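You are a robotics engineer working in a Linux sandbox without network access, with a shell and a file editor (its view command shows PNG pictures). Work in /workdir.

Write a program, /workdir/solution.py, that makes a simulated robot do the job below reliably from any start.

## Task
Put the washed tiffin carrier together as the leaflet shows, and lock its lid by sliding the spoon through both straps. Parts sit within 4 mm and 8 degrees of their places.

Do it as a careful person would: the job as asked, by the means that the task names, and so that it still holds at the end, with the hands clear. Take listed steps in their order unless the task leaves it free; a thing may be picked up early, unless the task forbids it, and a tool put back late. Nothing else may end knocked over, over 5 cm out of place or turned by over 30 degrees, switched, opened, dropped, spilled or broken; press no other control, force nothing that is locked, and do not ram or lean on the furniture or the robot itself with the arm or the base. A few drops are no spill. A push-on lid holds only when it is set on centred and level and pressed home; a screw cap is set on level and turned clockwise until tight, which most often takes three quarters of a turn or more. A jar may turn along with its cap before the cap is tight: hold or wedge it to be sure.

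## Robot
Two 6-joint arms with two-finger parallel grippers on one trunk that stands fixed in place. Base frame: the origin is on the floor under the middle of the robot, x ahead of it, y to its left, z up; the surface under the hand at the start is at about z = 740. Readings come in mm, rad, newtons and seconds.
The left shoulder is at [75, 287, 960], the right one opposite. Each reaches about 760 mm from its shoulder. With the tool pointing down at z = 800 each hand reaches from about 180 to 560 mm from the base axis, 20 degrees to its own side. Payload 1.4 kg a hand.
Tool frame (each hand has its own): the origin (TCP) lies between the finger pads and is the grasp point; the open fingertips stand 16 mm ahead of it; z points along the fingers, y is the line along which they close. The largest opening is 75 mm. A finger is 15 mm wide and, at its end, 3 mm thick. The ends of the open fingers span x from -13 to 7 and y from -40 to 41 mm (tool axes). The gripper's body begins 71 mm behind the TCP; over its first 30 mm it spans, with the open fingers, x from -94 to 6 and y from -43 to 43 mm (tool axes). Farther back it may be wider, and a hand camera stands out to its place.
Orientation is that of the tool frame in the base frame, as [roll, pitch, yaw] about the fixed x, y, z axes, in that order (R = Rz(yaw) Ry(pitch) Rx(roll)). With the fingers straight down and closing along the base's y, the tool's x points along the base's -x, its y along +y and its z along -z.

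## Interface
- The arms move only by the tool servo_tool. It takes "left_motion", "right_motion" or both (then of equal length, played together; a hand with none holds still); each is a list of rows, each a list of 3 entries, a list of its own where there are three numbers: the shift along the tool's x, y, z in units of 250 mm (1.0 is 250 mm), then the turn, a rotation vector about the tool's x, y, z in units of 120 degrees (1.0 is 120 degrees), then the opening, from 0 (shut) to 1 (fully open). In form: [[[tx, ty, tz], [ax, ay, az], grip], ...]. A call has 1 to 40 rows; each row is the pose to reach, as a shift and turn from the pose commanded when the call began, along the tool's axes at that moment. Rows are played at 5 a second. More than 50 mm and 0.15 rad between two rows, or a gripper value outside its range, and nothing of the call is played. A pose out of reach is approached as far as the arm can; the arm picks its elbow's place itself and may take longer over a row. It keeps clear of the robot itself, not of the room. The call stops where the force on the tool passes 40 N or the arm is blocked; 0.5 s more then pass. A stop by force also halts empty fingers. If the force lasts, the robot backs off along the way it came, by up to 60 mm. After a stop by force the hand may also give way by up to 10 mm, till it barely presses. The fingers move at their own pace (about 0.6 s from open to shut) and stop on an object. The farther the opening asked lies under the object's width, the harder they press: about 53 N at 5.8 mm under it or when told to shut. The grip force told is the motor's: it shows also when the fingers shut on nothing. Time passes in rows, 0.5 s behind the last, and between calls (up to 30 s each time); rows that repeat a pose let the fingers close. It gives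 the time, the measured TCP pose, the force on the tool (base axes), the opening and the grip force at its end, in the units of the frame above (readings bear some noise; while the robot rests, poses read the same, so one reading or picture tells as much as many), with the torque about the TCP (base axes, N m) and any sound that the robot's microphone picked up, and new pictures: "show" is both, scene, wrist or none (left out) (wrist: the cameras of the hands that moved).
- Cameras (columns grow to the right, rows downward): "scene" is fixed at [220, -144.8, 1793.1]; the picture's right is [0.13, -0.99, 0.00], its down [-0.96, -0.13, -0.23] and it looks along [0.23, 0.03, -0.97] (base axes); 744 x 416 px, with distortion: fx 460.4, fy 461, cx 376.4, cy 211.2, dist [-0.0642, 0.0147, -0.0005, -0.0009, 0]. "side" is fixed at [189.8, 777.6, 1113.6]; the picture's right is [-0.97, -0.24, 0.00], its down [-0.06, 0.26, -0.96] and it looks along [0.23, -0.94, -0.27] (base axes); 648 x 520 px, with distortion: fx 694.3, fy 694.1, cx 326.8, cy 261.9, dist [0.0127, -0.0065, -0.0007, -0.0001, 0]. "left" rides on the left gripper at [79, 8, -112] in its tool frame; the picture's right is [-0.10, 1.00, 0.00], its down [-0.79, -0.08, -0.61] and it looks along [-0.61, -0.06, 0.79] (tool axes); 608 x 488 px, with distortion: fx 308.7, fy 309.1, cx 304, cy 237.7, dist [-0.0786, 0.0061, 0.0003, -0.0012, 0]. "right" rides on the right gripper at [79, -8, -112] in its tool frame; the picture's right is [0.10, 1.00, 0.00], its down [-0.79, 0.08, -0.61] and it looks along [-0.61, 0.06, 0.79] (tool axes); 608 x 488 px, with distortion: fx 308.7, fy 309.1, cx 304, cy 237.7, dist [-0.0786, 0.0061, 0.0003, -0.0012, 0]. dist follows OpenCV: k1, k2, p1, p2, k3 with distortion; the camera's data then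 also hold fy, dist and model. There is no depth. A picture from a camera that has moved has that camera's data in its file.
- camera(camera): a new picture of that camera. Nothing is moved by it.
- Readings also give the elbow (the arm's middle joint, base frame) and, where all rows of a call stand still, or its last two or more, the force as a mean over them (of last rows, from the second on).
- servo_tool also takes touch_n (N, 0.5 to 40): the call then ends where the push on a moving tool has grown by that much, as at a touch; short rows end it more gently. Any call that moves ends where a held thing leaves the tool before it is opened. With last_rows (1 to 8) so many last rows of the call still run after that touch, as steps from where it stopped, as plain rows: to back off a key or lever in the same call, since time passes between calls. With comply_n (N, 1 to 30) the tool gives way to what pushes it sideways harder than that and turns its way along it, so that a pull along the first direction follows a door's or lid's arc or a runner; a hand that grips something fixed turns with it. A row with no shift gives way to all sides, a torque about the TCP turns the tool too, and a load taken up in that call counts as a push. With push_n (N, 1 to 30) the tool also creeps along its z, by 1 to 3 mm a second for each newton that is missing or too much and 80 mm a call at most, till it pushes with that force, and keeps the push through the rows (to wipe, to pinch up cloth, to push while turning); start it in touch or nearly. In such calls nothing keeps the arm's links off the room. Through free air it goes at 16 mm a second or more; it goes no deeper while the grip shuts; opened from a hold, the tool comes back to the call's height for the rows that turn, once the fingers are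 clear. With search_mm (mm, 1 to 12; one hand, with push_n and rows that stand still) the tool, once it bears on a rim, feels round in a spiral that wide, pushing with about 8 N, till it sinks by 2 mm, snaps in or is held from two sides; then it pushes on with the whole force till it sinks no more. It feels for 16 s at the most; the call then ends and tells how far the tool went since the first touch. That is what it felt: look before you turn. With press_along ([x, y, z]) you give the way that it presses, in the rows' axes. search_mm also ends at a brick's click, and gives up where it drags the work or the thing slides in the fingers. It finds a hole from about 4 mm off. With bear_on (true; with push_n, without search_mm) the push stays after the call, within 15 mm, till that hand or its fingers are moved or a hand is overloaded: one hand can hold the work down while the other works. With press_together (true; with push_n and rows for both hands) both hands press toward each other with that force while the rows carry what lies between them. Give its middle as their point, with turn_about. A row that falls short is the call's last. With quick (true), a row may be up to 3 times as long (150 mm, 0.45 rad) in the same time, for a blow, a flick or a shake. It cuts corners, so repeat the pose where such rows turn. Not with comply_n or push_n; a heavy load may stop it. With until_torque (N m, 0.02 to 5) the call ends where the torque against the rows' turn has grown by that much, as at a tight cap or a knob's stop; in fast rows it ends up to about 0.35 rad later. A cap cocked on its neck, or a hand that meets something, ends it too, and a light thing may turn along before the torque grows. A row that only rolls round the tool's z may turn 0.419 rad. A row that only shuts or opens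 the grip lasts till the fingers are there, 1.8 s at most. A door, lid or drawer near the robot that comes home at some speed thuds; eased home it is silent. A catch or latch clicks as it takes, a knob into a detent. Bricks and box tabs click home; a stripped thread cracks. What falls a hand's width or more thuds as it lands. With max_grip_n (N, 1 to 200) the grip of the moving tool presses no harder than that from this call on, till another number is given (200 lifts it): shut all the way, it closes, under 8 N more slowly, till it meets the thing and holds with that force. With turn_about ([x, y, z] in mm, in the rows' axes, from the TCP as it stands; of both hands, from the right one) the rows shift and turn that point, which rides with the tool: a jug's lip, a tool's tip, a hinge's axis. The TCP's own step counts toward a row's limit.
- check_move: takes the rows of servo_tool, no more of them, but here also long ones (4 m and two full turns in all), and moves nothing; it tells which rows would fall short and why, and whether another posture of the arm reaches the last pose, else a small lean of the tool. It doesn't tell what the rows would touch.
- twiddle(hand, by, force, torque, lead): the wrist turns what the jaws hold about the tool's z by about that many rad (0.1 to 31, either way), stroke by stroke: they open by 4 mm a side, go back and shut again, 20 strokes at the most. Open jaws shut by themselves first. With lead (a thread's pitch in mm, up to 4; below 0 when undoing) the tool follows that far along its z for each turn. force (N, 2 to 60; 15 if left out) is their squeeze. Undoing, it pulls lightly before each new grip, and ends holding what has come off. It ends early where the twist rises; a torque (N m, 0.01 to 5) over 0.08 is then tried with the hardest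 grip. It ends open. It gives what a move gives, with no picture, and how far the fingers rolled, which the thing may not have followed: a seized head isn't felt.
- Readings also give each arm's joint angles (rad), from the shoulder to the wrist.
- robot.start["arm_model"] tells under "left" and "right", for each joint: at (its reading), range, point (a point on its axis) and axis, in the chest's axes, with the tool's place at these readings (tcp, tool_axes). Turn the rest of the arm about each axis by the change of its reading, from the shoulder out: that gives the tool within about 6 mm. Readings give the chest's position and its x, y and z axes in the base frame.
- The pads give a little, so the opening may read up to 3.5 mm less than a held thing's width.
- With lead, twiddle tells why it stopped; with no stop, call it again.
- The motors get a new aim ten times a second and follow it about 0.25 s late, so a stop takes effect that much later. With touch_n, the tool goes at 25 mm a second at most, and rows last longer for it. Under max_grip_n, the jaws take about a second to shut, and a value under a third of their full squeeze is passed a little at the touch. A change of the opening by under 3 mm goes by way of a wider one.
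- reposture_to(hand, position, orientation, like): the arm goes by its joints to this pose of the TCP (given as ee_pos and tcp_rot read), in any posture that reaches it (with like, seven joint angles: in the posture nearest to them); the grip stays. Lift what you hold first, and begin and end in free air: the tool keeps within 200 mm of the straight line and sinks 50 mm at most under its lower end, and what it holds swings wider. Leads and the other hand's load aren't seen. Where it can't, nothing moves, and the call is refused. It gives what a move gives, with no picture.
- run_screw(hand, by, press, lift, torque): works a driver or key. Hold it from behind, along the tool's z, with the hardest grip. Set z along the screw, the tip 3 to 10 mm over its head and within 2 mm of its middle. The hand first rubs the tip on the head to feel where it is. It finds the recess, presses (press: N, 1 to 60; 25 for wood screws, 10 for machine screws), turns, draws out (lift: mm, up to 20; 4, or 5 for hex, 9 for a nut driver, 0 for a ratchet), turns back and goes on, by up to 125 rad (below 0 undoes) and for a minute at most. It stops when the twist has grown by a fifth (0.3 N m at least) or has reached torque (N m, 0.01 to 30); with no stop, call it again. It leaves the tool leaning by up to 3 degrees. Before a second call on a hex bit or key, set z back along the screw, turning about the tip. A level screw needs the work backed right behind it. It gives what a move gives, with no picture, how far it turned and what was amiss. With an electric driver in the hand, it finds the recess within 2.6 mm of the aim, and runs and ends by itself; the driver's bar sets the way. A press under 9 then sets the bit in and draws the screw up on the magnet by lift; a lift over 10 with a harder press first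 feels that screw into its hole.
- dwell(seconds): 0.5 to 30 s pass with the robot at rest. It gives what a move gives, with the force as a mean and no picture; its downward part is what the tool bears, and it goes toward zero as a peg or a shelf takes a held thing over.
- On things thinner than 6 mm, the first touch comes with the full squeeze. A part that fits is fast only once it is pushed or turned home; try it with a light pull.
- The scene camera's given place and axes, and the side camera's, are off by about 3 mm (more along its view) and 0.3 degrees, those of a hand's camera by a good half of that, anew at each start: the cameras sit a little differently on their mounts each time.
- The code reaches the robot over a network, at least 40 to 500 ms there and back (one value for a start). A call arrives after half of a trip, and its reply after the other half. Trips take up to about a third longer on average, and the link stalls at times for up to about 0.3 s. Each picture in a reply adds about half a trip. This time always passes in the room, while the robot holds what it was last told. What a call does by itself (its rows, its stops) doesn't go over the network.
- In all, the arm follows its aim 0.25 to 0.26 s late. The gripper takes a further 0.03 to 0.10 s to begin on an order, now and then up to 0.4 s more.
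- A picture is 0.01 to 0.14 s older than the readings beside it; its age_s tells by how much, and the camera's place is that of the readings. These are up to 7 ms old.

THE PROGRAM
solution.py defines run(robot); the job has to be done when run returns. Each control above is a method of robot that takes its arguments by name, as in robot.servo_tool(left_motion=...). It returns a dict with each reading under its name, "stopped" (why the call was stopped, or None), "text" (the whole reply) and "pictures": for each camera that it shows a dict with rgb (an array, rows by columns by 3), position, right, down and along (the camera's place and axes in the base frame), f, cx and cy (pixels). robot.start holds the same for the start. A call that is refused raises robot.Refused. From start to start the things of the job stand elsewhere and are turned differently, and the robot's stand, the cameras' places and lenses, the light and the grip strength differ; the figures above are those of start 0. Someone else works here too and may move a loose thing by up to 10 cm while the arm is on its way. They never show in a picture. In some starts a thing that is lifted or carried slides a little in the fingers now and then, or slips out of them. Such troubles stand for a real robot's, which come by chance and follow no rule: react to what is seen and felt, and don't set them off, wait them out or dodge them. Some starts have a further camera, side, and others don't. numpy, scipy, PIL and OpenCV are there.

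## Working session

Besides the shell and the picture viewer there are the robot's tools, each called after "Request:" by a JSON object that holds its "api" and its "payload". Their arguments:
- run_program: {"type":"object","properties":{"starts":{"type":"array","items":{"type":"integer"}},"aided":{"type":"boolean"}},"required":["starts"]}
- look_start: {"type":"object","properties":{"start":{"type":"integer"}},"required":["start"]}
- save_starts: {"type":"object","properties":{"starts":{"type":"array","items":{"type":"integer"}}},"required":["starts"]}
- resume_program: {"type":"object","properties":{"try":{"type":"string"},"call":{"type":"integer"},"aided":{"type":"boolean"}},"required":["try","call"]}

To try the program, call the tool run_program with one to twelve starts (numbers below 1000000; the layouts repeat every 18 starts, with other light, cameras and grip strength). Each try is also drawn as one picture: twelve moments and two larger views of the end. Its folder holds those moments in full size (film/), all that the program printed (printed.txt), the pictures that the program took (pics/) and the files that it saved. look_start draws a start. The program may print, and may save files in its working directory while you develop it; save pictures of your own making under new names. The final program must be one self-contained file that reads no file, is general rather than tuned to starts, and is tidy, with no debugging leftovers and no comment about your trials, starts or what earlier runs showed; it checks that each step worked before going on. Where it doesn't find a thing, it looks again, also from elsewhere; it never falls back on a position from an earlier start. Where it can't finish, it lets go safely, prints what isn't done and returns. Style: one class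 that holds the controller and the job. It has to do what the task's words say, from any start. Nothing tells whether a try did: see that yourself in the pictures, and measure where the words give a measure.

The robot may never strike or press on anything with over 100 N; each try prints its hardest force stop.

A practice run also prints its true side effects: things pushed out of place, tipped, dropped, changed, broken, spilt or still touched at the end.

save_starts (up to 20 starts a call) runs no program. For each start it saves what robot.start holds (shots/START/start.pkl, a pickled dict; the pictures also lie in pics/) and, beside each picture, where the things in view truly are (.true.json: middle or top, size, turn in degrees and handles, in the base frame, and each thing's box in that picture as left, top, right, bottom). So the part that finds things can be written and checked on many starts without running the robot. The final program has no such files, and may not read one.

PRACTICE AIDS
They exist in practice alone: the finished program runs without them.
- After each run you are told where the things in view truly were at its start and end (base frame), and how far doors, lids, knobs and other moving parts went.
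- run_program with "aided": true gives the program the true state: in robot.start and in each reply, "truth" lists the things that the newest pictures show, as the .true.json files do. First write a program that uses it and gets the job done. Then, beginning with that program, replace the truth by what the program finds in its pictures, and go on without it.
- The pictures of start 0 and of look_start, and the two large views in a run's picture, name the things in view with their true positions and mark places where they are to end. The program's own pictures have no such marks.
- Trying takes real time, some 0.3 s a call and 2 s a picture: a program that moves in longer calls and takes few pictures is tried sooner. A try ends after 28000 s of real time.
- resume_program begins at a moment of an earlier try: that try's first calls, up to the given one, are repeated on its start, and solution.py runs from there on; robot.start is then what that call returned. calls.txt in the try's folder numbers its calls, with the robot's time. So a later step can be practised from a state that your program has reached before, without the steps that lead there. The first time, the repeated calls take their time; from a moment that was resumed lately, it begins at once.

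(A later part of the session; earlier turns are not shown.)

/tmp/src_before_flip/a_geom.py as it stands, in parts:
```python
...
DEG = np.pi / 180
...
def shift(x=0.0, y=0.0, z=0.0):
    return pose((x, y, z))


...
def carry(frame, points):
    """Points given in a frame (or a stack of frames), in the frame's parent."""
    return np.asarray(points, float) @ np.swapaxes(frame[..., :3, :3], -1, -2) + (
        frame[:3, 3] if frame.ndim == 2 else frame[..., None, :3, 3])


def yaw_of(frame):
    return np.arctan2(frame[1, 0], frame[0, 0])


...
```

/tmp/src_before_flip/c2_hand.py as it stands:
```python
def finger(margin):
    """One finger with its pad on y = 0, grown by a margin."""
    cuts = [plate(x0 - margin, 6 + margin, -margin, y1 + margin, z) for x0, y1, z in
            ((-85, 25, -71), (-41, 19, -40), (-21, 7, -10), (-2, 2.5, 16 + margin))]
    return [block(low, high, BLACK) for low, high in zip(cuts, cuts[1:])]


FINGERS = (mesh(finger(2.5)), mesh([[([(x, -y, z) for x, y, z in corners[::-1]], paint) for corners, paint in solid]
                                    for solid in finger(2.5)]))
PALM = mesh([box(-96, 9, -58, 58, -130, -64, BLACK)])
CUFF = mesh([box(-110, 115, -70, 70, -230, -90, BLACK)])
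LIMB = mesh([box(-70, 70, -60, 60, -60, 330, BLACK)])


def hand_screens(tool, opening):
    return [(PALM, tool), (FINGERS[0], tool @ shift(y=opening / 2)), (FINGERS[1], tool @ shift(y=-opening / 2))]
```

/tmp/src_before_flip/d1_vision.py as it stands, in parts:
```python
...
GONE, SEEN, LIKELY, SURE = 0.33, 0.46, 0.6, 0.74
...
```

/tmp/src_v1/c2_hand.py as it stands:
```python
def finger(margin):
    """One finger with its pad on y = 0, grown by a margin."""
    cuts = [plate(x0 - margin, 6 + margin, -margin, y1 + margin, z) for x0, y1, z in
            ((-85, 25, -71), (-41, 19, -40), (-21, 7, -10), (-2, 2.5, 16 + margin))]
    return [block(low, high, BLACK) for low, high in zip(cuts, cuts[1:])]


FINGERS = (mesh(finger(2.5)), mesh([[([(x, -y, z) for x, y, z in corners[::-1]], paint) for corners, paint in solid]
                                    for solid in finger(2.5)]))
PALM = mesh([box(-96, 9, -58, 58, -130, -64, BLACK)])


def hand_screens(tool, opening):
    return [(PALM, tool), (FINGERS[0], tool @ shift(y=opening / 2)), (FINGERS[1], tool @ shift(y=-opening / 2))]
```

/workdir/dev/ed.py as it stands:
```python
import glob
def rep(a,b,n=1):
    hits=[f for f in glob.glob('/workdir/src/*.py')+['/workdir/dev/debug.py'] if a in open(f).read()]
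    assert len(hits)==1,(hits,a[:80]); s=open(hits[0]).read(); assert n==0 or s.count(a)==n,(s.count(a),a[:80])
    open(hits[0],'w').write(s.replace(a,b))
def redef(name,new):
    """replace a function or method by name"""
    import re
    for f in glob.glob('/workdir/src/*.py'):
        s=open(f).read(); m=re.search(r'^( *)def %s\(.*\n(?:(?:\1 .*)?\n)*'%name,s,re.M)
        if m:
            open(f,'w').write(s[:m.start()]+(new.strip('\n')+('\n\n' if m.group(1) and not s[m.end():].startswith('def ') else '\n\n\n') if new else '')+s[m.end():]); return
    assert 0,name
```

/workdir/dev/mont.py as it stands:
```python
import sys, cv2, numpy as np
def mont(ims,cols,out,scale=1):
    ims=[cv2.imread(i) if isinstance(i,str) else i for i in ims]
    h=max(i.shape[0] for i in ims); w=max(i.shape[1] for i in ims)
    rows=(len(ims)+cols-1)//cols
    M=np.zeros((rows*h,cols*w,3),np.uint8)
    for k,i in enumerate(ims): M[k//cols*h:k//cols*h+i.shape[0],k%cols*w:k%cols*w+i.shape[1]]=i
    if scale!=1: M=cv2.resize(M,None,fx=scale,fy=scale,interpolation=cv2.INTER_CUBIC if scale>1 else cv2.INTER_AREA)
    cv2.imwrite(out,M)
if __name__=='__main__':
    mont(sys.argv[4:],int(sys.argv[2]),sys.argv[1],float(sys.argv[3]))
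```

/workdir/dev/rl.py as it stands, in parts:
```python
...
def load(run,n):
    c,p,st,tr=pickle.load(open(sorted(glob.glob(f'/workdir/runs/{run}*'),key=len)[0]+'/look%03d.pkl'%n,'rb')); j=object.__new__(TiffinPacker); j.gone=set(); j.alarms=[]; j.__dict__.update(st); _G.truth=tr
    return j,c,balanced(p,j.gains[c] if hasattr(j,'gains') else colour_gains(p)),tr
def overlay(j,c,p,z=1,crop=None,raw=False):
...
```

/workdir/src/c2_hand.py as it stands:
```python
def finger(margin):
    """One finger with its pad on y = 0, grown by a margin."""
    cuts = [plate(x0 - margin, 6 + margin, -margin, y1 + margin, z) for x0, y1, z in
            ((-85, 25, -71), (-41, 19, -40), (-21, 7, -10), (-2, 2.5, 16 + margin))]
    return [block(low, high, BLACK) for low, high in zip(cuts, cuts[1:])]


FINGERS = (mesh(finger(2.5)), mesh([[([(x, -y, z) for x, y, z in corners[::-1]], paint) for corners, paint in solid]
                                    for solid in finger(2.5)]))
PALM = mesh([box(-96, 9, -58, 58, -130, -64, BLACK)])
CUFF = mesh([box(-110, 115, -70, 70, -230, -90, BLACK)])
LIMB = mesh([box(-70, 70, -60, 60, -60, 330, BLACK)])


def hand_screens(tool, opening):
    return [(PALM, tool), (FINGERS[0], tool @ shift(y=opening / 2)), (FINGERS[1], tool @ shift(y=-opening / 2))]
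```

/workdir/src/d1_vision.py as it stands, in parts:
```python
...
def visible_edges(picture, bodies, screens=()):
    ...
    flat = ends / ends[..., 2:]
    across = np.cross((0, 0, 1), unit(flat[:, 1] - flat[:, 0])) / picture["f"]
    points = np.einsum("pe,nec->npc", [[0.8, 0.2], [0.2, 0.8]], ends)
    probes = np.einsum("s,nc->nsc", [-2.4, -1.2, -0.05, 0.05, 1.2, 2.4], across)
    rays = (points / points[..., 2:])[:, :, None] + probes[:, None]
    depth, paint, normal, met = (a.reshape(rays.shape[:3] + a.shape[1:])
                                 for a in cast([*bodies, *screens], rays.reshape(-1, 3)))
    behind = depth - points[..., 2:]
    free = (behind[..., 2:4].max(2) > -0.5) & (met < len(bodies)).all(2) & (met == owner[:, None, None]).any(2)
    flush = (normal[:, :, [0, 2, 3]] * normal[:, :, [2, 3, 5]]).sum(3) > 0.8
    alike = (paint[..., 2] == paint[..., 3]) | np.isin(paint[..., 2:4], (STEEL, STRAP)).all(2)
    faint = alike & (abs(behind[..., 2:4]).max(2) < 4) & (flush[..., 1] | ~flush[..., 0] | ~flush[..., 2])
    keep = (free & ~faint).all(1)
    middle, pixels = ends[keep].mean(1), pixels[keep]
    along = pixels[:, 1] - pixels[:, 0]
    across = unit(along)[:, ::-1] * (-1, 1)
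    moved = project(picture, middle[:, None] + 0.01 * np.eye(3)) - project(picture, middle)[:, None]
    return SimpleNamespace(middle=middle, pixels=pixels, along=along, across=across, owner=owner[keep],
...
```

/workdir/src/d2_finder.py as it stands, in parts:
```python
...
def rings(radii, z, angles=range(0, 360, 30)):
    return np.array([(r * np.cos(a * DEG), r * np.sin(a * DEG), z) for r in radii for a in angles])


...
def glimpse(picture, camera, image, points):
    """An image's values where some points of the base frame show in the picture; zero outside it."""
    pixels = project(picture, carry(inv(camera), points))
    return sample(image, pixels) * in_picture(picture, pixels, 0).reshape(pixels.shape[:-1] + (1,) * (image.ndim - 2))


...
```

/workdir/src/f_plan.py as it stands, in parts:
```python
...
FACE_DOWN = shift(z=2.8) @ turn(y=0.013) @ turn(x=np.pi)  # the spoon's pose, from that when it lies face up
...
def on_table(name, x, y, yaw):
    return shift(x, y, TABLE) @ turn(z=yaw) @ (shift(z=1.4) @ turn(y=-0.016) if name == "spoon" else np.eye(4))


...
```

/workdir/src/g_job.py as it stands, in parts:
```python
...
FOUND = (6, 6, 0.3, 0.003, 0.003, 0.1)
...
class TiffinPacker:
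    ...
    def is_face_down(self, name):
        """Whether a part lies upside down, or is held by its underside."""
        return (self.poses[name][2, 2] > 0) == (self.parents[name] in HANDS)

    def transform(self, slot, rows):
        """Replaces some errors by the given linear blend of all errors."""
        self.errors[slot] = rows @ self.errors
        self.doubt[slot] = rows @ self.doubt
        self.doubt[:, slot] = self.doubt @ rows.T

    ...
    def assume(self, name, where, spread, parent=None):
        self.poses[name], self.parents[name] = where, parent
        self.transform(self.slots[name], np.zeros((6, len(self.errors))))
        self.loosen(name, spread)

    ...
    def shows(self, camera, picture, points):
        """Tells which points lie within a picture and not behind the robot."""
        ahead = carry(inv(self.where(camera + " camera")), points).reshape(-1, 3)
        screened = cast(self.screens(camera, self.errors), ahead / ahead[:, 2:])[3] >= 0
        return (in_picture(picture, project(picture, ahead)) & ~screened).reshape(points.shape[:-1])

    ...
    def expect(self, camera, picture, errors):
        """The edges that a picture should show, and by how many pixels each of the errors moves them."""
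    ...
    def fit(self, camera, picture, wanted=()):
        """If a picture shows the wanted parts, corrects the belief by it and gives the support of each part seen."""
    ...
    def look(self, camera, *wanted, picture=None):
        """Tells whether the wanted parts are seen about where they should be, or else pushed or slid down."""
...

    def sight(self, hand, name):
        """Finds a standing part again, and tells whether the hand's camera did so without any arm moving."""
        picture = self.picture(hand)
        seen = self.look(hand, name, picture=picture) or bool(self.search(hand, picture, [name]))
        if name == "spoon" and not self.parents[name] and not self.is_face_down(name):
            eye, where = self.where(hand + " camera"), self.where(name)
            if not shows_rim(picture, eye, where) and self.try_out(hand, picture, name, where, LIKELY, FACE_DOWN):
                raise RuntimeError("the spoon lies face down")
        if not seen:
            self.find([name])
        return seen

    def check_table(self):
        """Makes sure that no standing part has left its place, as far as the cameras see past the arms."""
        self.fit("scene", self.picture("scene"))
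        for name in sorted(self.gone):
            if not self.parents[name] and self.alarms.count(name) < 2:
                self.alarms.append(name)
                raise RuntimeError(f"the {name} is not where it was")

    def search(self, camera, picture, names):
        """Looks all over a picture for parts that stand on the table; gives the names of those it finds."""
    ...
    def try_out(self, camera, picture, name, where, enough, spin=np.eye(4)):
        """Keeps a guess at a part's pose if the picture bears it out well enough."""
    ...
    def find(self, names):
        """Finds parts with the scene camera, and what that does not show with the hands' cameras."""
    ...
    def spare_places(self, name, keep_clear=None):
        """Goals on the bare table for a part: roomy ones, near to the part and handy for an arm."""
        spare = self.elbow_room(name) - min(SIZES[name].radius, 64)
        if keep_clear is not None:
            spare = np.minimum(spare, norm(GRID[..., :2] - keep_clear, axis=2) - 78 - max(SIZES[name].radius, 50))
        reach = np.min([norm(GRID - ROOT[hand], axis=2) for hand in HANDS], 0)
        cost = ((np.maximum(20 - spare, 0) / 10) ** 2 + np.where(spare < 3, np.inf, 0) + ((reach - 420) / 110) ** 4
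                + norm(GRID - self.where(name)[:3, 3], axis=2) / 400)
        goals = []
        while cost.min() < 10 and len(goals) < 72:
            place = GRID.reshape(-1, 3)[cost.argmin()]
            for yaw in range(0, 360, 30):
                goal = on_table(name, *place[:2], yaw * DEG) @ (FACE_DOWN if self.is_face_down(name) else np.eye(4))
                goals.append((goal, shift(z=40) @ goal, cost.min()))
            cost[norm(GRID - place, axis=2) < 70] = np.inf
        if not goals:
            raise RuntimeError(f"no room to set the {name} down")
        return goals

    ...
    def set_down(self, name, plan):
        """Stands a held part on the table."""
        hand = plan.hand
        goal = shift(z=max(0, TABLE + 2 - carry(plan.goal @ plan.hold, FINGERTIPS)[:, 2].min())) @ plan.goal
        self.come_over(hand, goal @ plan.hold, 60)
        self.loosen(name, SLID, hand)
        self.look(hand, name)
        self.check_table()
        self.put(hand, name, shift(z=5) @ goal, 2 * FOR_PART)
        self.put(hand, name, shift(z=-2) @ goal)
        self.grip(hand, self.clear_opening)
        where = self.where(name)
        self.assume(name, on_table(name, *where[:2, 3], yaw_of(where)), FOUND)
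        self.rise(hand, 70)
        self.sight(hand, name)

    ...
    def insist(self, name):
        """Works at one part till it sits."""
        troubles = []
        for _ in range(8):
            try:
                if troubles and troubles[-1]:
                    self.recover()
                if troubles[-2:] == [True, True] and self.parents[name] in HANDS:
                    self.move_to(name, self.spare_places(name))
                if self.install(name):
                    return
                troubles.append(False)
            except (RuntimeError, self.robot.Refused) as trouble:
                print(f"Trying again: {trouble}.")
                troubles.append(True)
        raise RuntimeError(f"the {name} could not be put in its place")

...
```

```bash
cd /workdir && cat > /tmp/a.py <<'E'
exec(open('/workdir/dev/rl.py').read())
ims=[]
for s,n in ((331,88),(331,89),(337,102),(347,93)):
    j,c,p,tr=load('053_start%d'%s,n)
    print(n,c,*([tr['spoon']['centre'],tr['spoon']['yaw'],tr['spoon']['tilt']] if 'spoon' in tr else []),len(j.expect(c,p,j.errors)[1]))
    ims.append(overlay(j,c,p,0.6))
mont(ims,4,'/workdir/v/a.png')
E
python3 /tmp/a.py; sed -n '/dropped spoon/,$p' runs/053_start347/log.txt | grep "^ *> \(pick\|set_down\|turn\|slide\|find\)\|!!\|JUMP\|plan\|grip.* 0 ->" | cut -c1-110; sed -n '/dropped spoon/,/face down/p' runs/053_start332/log.txt | grep -v "settle\|grip" | cut -c1-110
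```

```text
88 left [508.0, 253.0, 776.0] 37.0 180 14
89 left [380.0, -3.0, 999.0] -16.0 89 77
102 left [377.0, -7.0, 996.0] -18.0 89 96
93 left [380.0, -4.0, 995.0] -16.0 89 102
 !! dropped spoon
 grip right 0 -> 0.0 38.3
 > find spoon c338 t731
 > pick spoon  c340 t733
  plan spoon None 0.0s
  plan spoon 19.7 right [8 0 15] tilt 13 [460 -220 741] 0.2s
  !! the spoon lies face down
 > turn_over spoon c349 t759
  > pick spoon  c349 t759
   plan spoon None 0.0s
   plan spoon 12.5 right [7 0 -12] tilt 167 [372 -120 744] 0.2s
   grip right 0 -> 7.8 49.7
  plan spoon None 0.0s
  plan spoon 7.1 right [8 2 -13] tilt 165 [372 -116 744] 0.0s
  > set_down spoon  c366 t795
 > pick spoon  c378 t818
  plan spoon 5.3 right [109 -0 15] tilt 21 [449 -1 880] 0.0s
  !! the spoon lies face down
 > turn_over spoon c387 t841
  > pick spoon  c387 t841
   plan spoon 1.8 left [9 0 -12] tilt 159 [360 0 1000] 0.0s
   grip left 0 -> 7.8 49.4
  plan spoon 0.8 left [9 1 -13] tilt 158 [360 0 1000] 0.0s
  !! lost sight of the spoon
 grip left 0 -> 7.8 49.4
plan spoon 0.7 left [10 1 -12] tilt 159 [412 144 744] 0.0s
> set_down spoon  c419 t926
 > pick spoon  c430 t951
  plan spoon None 0.0s
  plan spoon 15.5 left [98 0 15] tilt 30 [424 212 741] 0.1s
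  grip left 0 -> 0.0 38.7
  !! the fingers have missed the spoon
 grip left 0 -> 0.0 38.8
 > pick spoon  c451 t999
  plan spoon None 0.0s
  plan spoon 16.9 left [97 0 15] tilt 21 [352 96 741] 0.0s
  plan spoon None 0.0s
  plan spoon 17.9 left [8 0 15] tilt 10 [348 124 741] 0.1s
  !! the spoon lies face down
 > turn_over spoon c463 t1031
  > pick spoon  c463 t1031
   plan spoon 3.1 left [47 0 -13] tilt 169 [360 0 1000] 0.0s
   grip left 0 -> 7.8 49.6
  plan spoon 0.9 left [48 1 -12] tilt 168 [360 0 1000] 0.0s
  !! lost sight of the spoon
grip left 0 -> 7.8 49.8
plan spoon 0.8 left [48 1 -12] tilt 168 [324 -52 744] 0.0s
> set_down spoon  c486 t1087
 STOP dropped spoon [465.7 151.4 998.2][-31.0 -124.1 100.7]
 !! dropped spoon
> recover c352 t705
 fit#85 scene OK fra:173/80/85 spo?69/13/14
 > find spoon c358 t719
  > search scene  spoon c360 t721
   fit#86 scene OK fra:175/81/85 spo?69/11/12
   fit#86 scene OK spo:57/88/88
> install spoon c360 t721
 > pick spoon  c360 t721
  plan spoon None 0.0s
  plan spoon 15.3 left [98 0 15] tilt 30 [364 180 741] 0.0s
  fit#87 left OK spo:26/88/88
  fit#88 scene OK fra:176/82/85
  fit#89 left OK spo:33/87/87
  fit#90 left OK spo:24/80/77
     spoon hold [99.3 0.7 15.7] lean 1.2 tilt 1
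 plan spoon None 0.0s
 plan spoon None 0.0s
 !! no way to bring the spoon to its place
> recover c374 t749
 fit#91 left OK spo:24/80/76
    spoon hold [99.9 0.6 15.3] lean 1.2 tilt 1
 fit#92 scene OK fra:176/80/84
plan spoon 0.6 left [100 1 15] tilt 32 [396 188 741] 0.0s
> set_down spoon  c381 t763
 fit#93 left OK spo:24/76/72
    spoon hold [99.8 0.6 15.5] lean 1.2 tilt 3
 fit#94 scene OK fra:178/81/84
 put [0.8 0.2 1.4][-0.2 -0.2 0.2] F [0.5, -1.1, 0.3]
 fit#95 left OK spo:25/88/88
> install spoon c394 t787
 > pick spoon  c394 t787
  plan spoon None 0.0s
  plan spoon 16.7 left [8 0 15] tilt 10 [396 188 741] 0.1s
  fit#96 left OK spo:51/87/87
  fit#96 left OK spo:53/84/82
  !! the spoon lies face down
```

View /workdir/v/a.png

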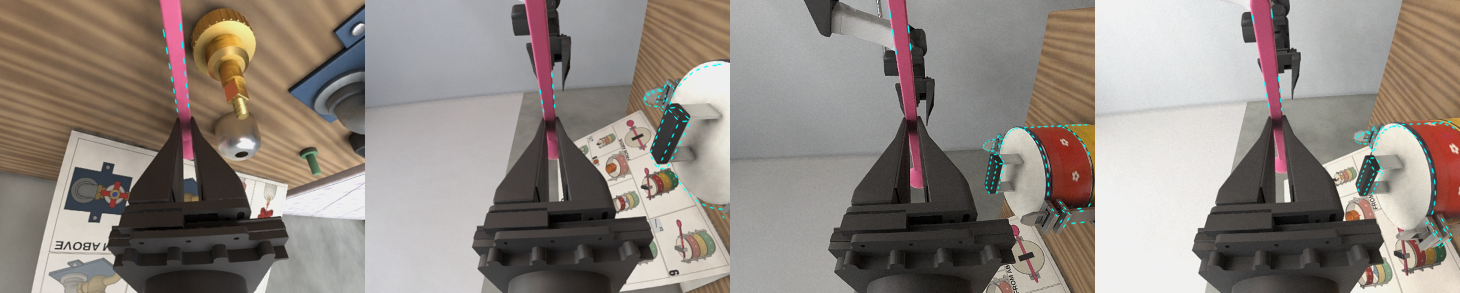

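```bash
cd /workdir && sed -i 's/BLACK/ANY/g' src/c2_hand.py && python3 - <<'E'
exec(open('dev/ed.py').read())
redef('shows_rim','')
redef('sight','''    def sight(self, hand, name):
        """Finds a standing part again, and tells whether the hand's camera did so without any arm moving."""
        picture = self.picture(hand)
        seen = self.look(hand, name, picture=picture) or bool(self.search(hand, picture, [name]))
        if name == "spoon" and not self.parents[name] and not self.is_face_down(name):
            self.check_face(hand, picture)
        if not seen:
            self.find([name])
        return seen

    def check_face(self, camera, picture):
        """Makes sure that the spoon lies face up: only then does its bowl show a light rim."""
        eye, where = self.where(camera + " camera"), self.where("spoon")
        bowl = carry(where @ shift(101), rings((15.3, 13), 4.4, range(0, 360, 10)) * (1.4, 1, 1))
        rim, inside = glimpse(picture, eye, picture["rgb"], bowl)[:, 2].reshape(2, -1)
        if self.shows(camera, picture, bowl).mean() > 0.9 and np.median(rim - 1.03 * inside) < 0:
            face_up = self.fit(camera, picture, ["spoon"]).get("spoon", 0)
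            if self.try_out(camera, picture, "spoon", where, max(face_up, LIKELY), FACE_DOWN):
                raise RuntimeError("the spoon lies face down")
''')
rep('''    free = (behind[..., 2:4].max(2) > -0.5) & (met < len(bodies)).all(2) & (met == owner[:, None, None]).any(2)
''','''    clear = (met < len(bodies)) | ((behind > 10) & (paint == PINK).any(2, keepdims=True))
    free = (behind[..., 2:4].max(2) > -0.5) & clear.all(2) & (met == owner[:, None, None]).any(2)
''')
rep('''    def transform(self, slot, rows):''','''    def lying(self, name, x, y, yaw):
        """A pose on the table for a part, the same way up as it is now."""
        return on_table(name, x, y, yaw) @ (FACE_DOWN if self.is_face_down(name) else np.eye(4))

    def transform(self, slot, rows):''')
rep('''goal = on_table(name, *place[:2], yaw * DEG) @ (FACE_DOWN if self.is_face_down(name) else np.eye(4))
''','''goal = self.lying(name, *place[:2], yaw * DEG)
''')
rep('''self.assume(name, on_table(name, *where[:2, 3], yaw_of(where)), FOUND)''','''self.assume(name, self.lying(name, *where[:2, 3], yaw_of(where)), FOUND)''')
rep('''        for _ in range(8):
            try:''','''        for _ in range(10):
            try:''')
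E
cat > /tmp/a.py <<'E'
exec(open('/workdir/dev/rl.py').read())
from multiprocessing import Pool
def one(d):
    out=[]
    for f in sorted(glob.glob(d+'/look*.pkl'))[65:]:
        n=int(f[-7:-4]); j,c,p,tr=load(d.split('/')[-1],n)
        if c=='scene' or 'spoon' not in tr or 'lid' not in j.done or j.parents['spoon'] or j.is_face_down('spoon'): continue
        j.picture=lambda c:p; j.find=lambda n:0
        try: r=j.sight(c,'spoon')
        except RuntimeError: r='down'
        out.append((d[-12:],n,tr['spoon']['tilt']>90,r))
    return out
import collections
with Pool(8) as P: R=sum(P.map(one,sorted(glob.glob('/workdir/runs/047_*')+glob.glob('/workdir/runs/05[0-3]_*'))),[])
print(collections.Counter(r[2:] for r in R)); print([r for r in R if r[2]!=(r[3]=='down')])
E
python3 /tmp/a.py; grep -n "fit#" runs/053_start347/log.txt | sed -n '/fit#7[7-9]\|fit#8[0-2]/p' | cut -c1-80 | tail -7
```

```text
Counter({(False, np.True_): 82, (True, 'down'): 19, (True, np.True_): 10})
[('053_start331', 105, True, np.True_), ('053_start337', 107, True, np.True_), ('053_start337', 118, True, np.True_), ('053_start337', 129, True, np.True_), ('053_start347', 86, True, np.True_), ('053_start347', 98, True, np.True_), ('053_start347', 99, True, np.True_), ('053_start347', 101, True, np.True_), ('053_start347', 103, True, np.True_), ('053_start347', 114, True, np.True_)]
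263:   fit#77 scene OK spo:46/79/73
268:  fit#78 right OK spo:50/79/73
269:  fit#78 right OK spo:50/87/85
274: fit#79 scene OK fra:158/79/77 spo:45/80/75
280:   fit#80 right OK spo:50/87/85
281:   fit#81 scene OK fra:117/79/79 spo:12/67/67
282:   fit#82 right OK spo:43/87/86
```

```bash
cd /workdir && ls && ls src dev && wc -l src/*.py && ls runs | tail -20
```

```text
dev
pics
runs
shots
solution.py
src
start0
v
dev:
D.json
an1.py
ba.py
base0.py
base1.py
base2.py
build.py
cams.pkl
chk.py
colours.py
debug.py
drop.py
drop2.py
ed.py
ends.py
ev.sh
fd.py
final_v1.py
ft.py
ft2.py
ft3.py
lead.py
lib.py
mont.py
odd.py
off.py
ov.py
rl.py
rs.sh
sends.py
shapes.py
slides.py
sp.sh
sweep.py
t1.py
t2.py
t3.py
t4.py
t5.py
t6.py
t7.py
t8.py
t9.py
tb.py
truefits.pkl

src:
a_geom.py
b_mesh.py
c1_shapes.py
c2_hand.py
c3_paint.py
d1_vision.py
d2_finder.py
e_arm.py
e_bent.py
f_plan.py
g_job.py
   79 src/a_geom.py
   53 src/b_mesh.py
   44 src/c1_shapes.py
   18 src/c2_hand.py
   18 src/c3_paint.py
  167 src/d1_vision.py
  107 src/d2_finder.py
   81 src/e_arm.py
   76 src/e_bent.py
  146 src/f_plan.py
 1022 src/g_job.py
 1811 total
049_start322
049_start323
050_start201
051_start324
051_start325
051_start326
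051_start327
051_start328
051_start329
051_start330
051_start333
052_start324
053_start331
053_start332
053_start334
053_start335
053_start336
053_start337
053_start346
053_start347
```

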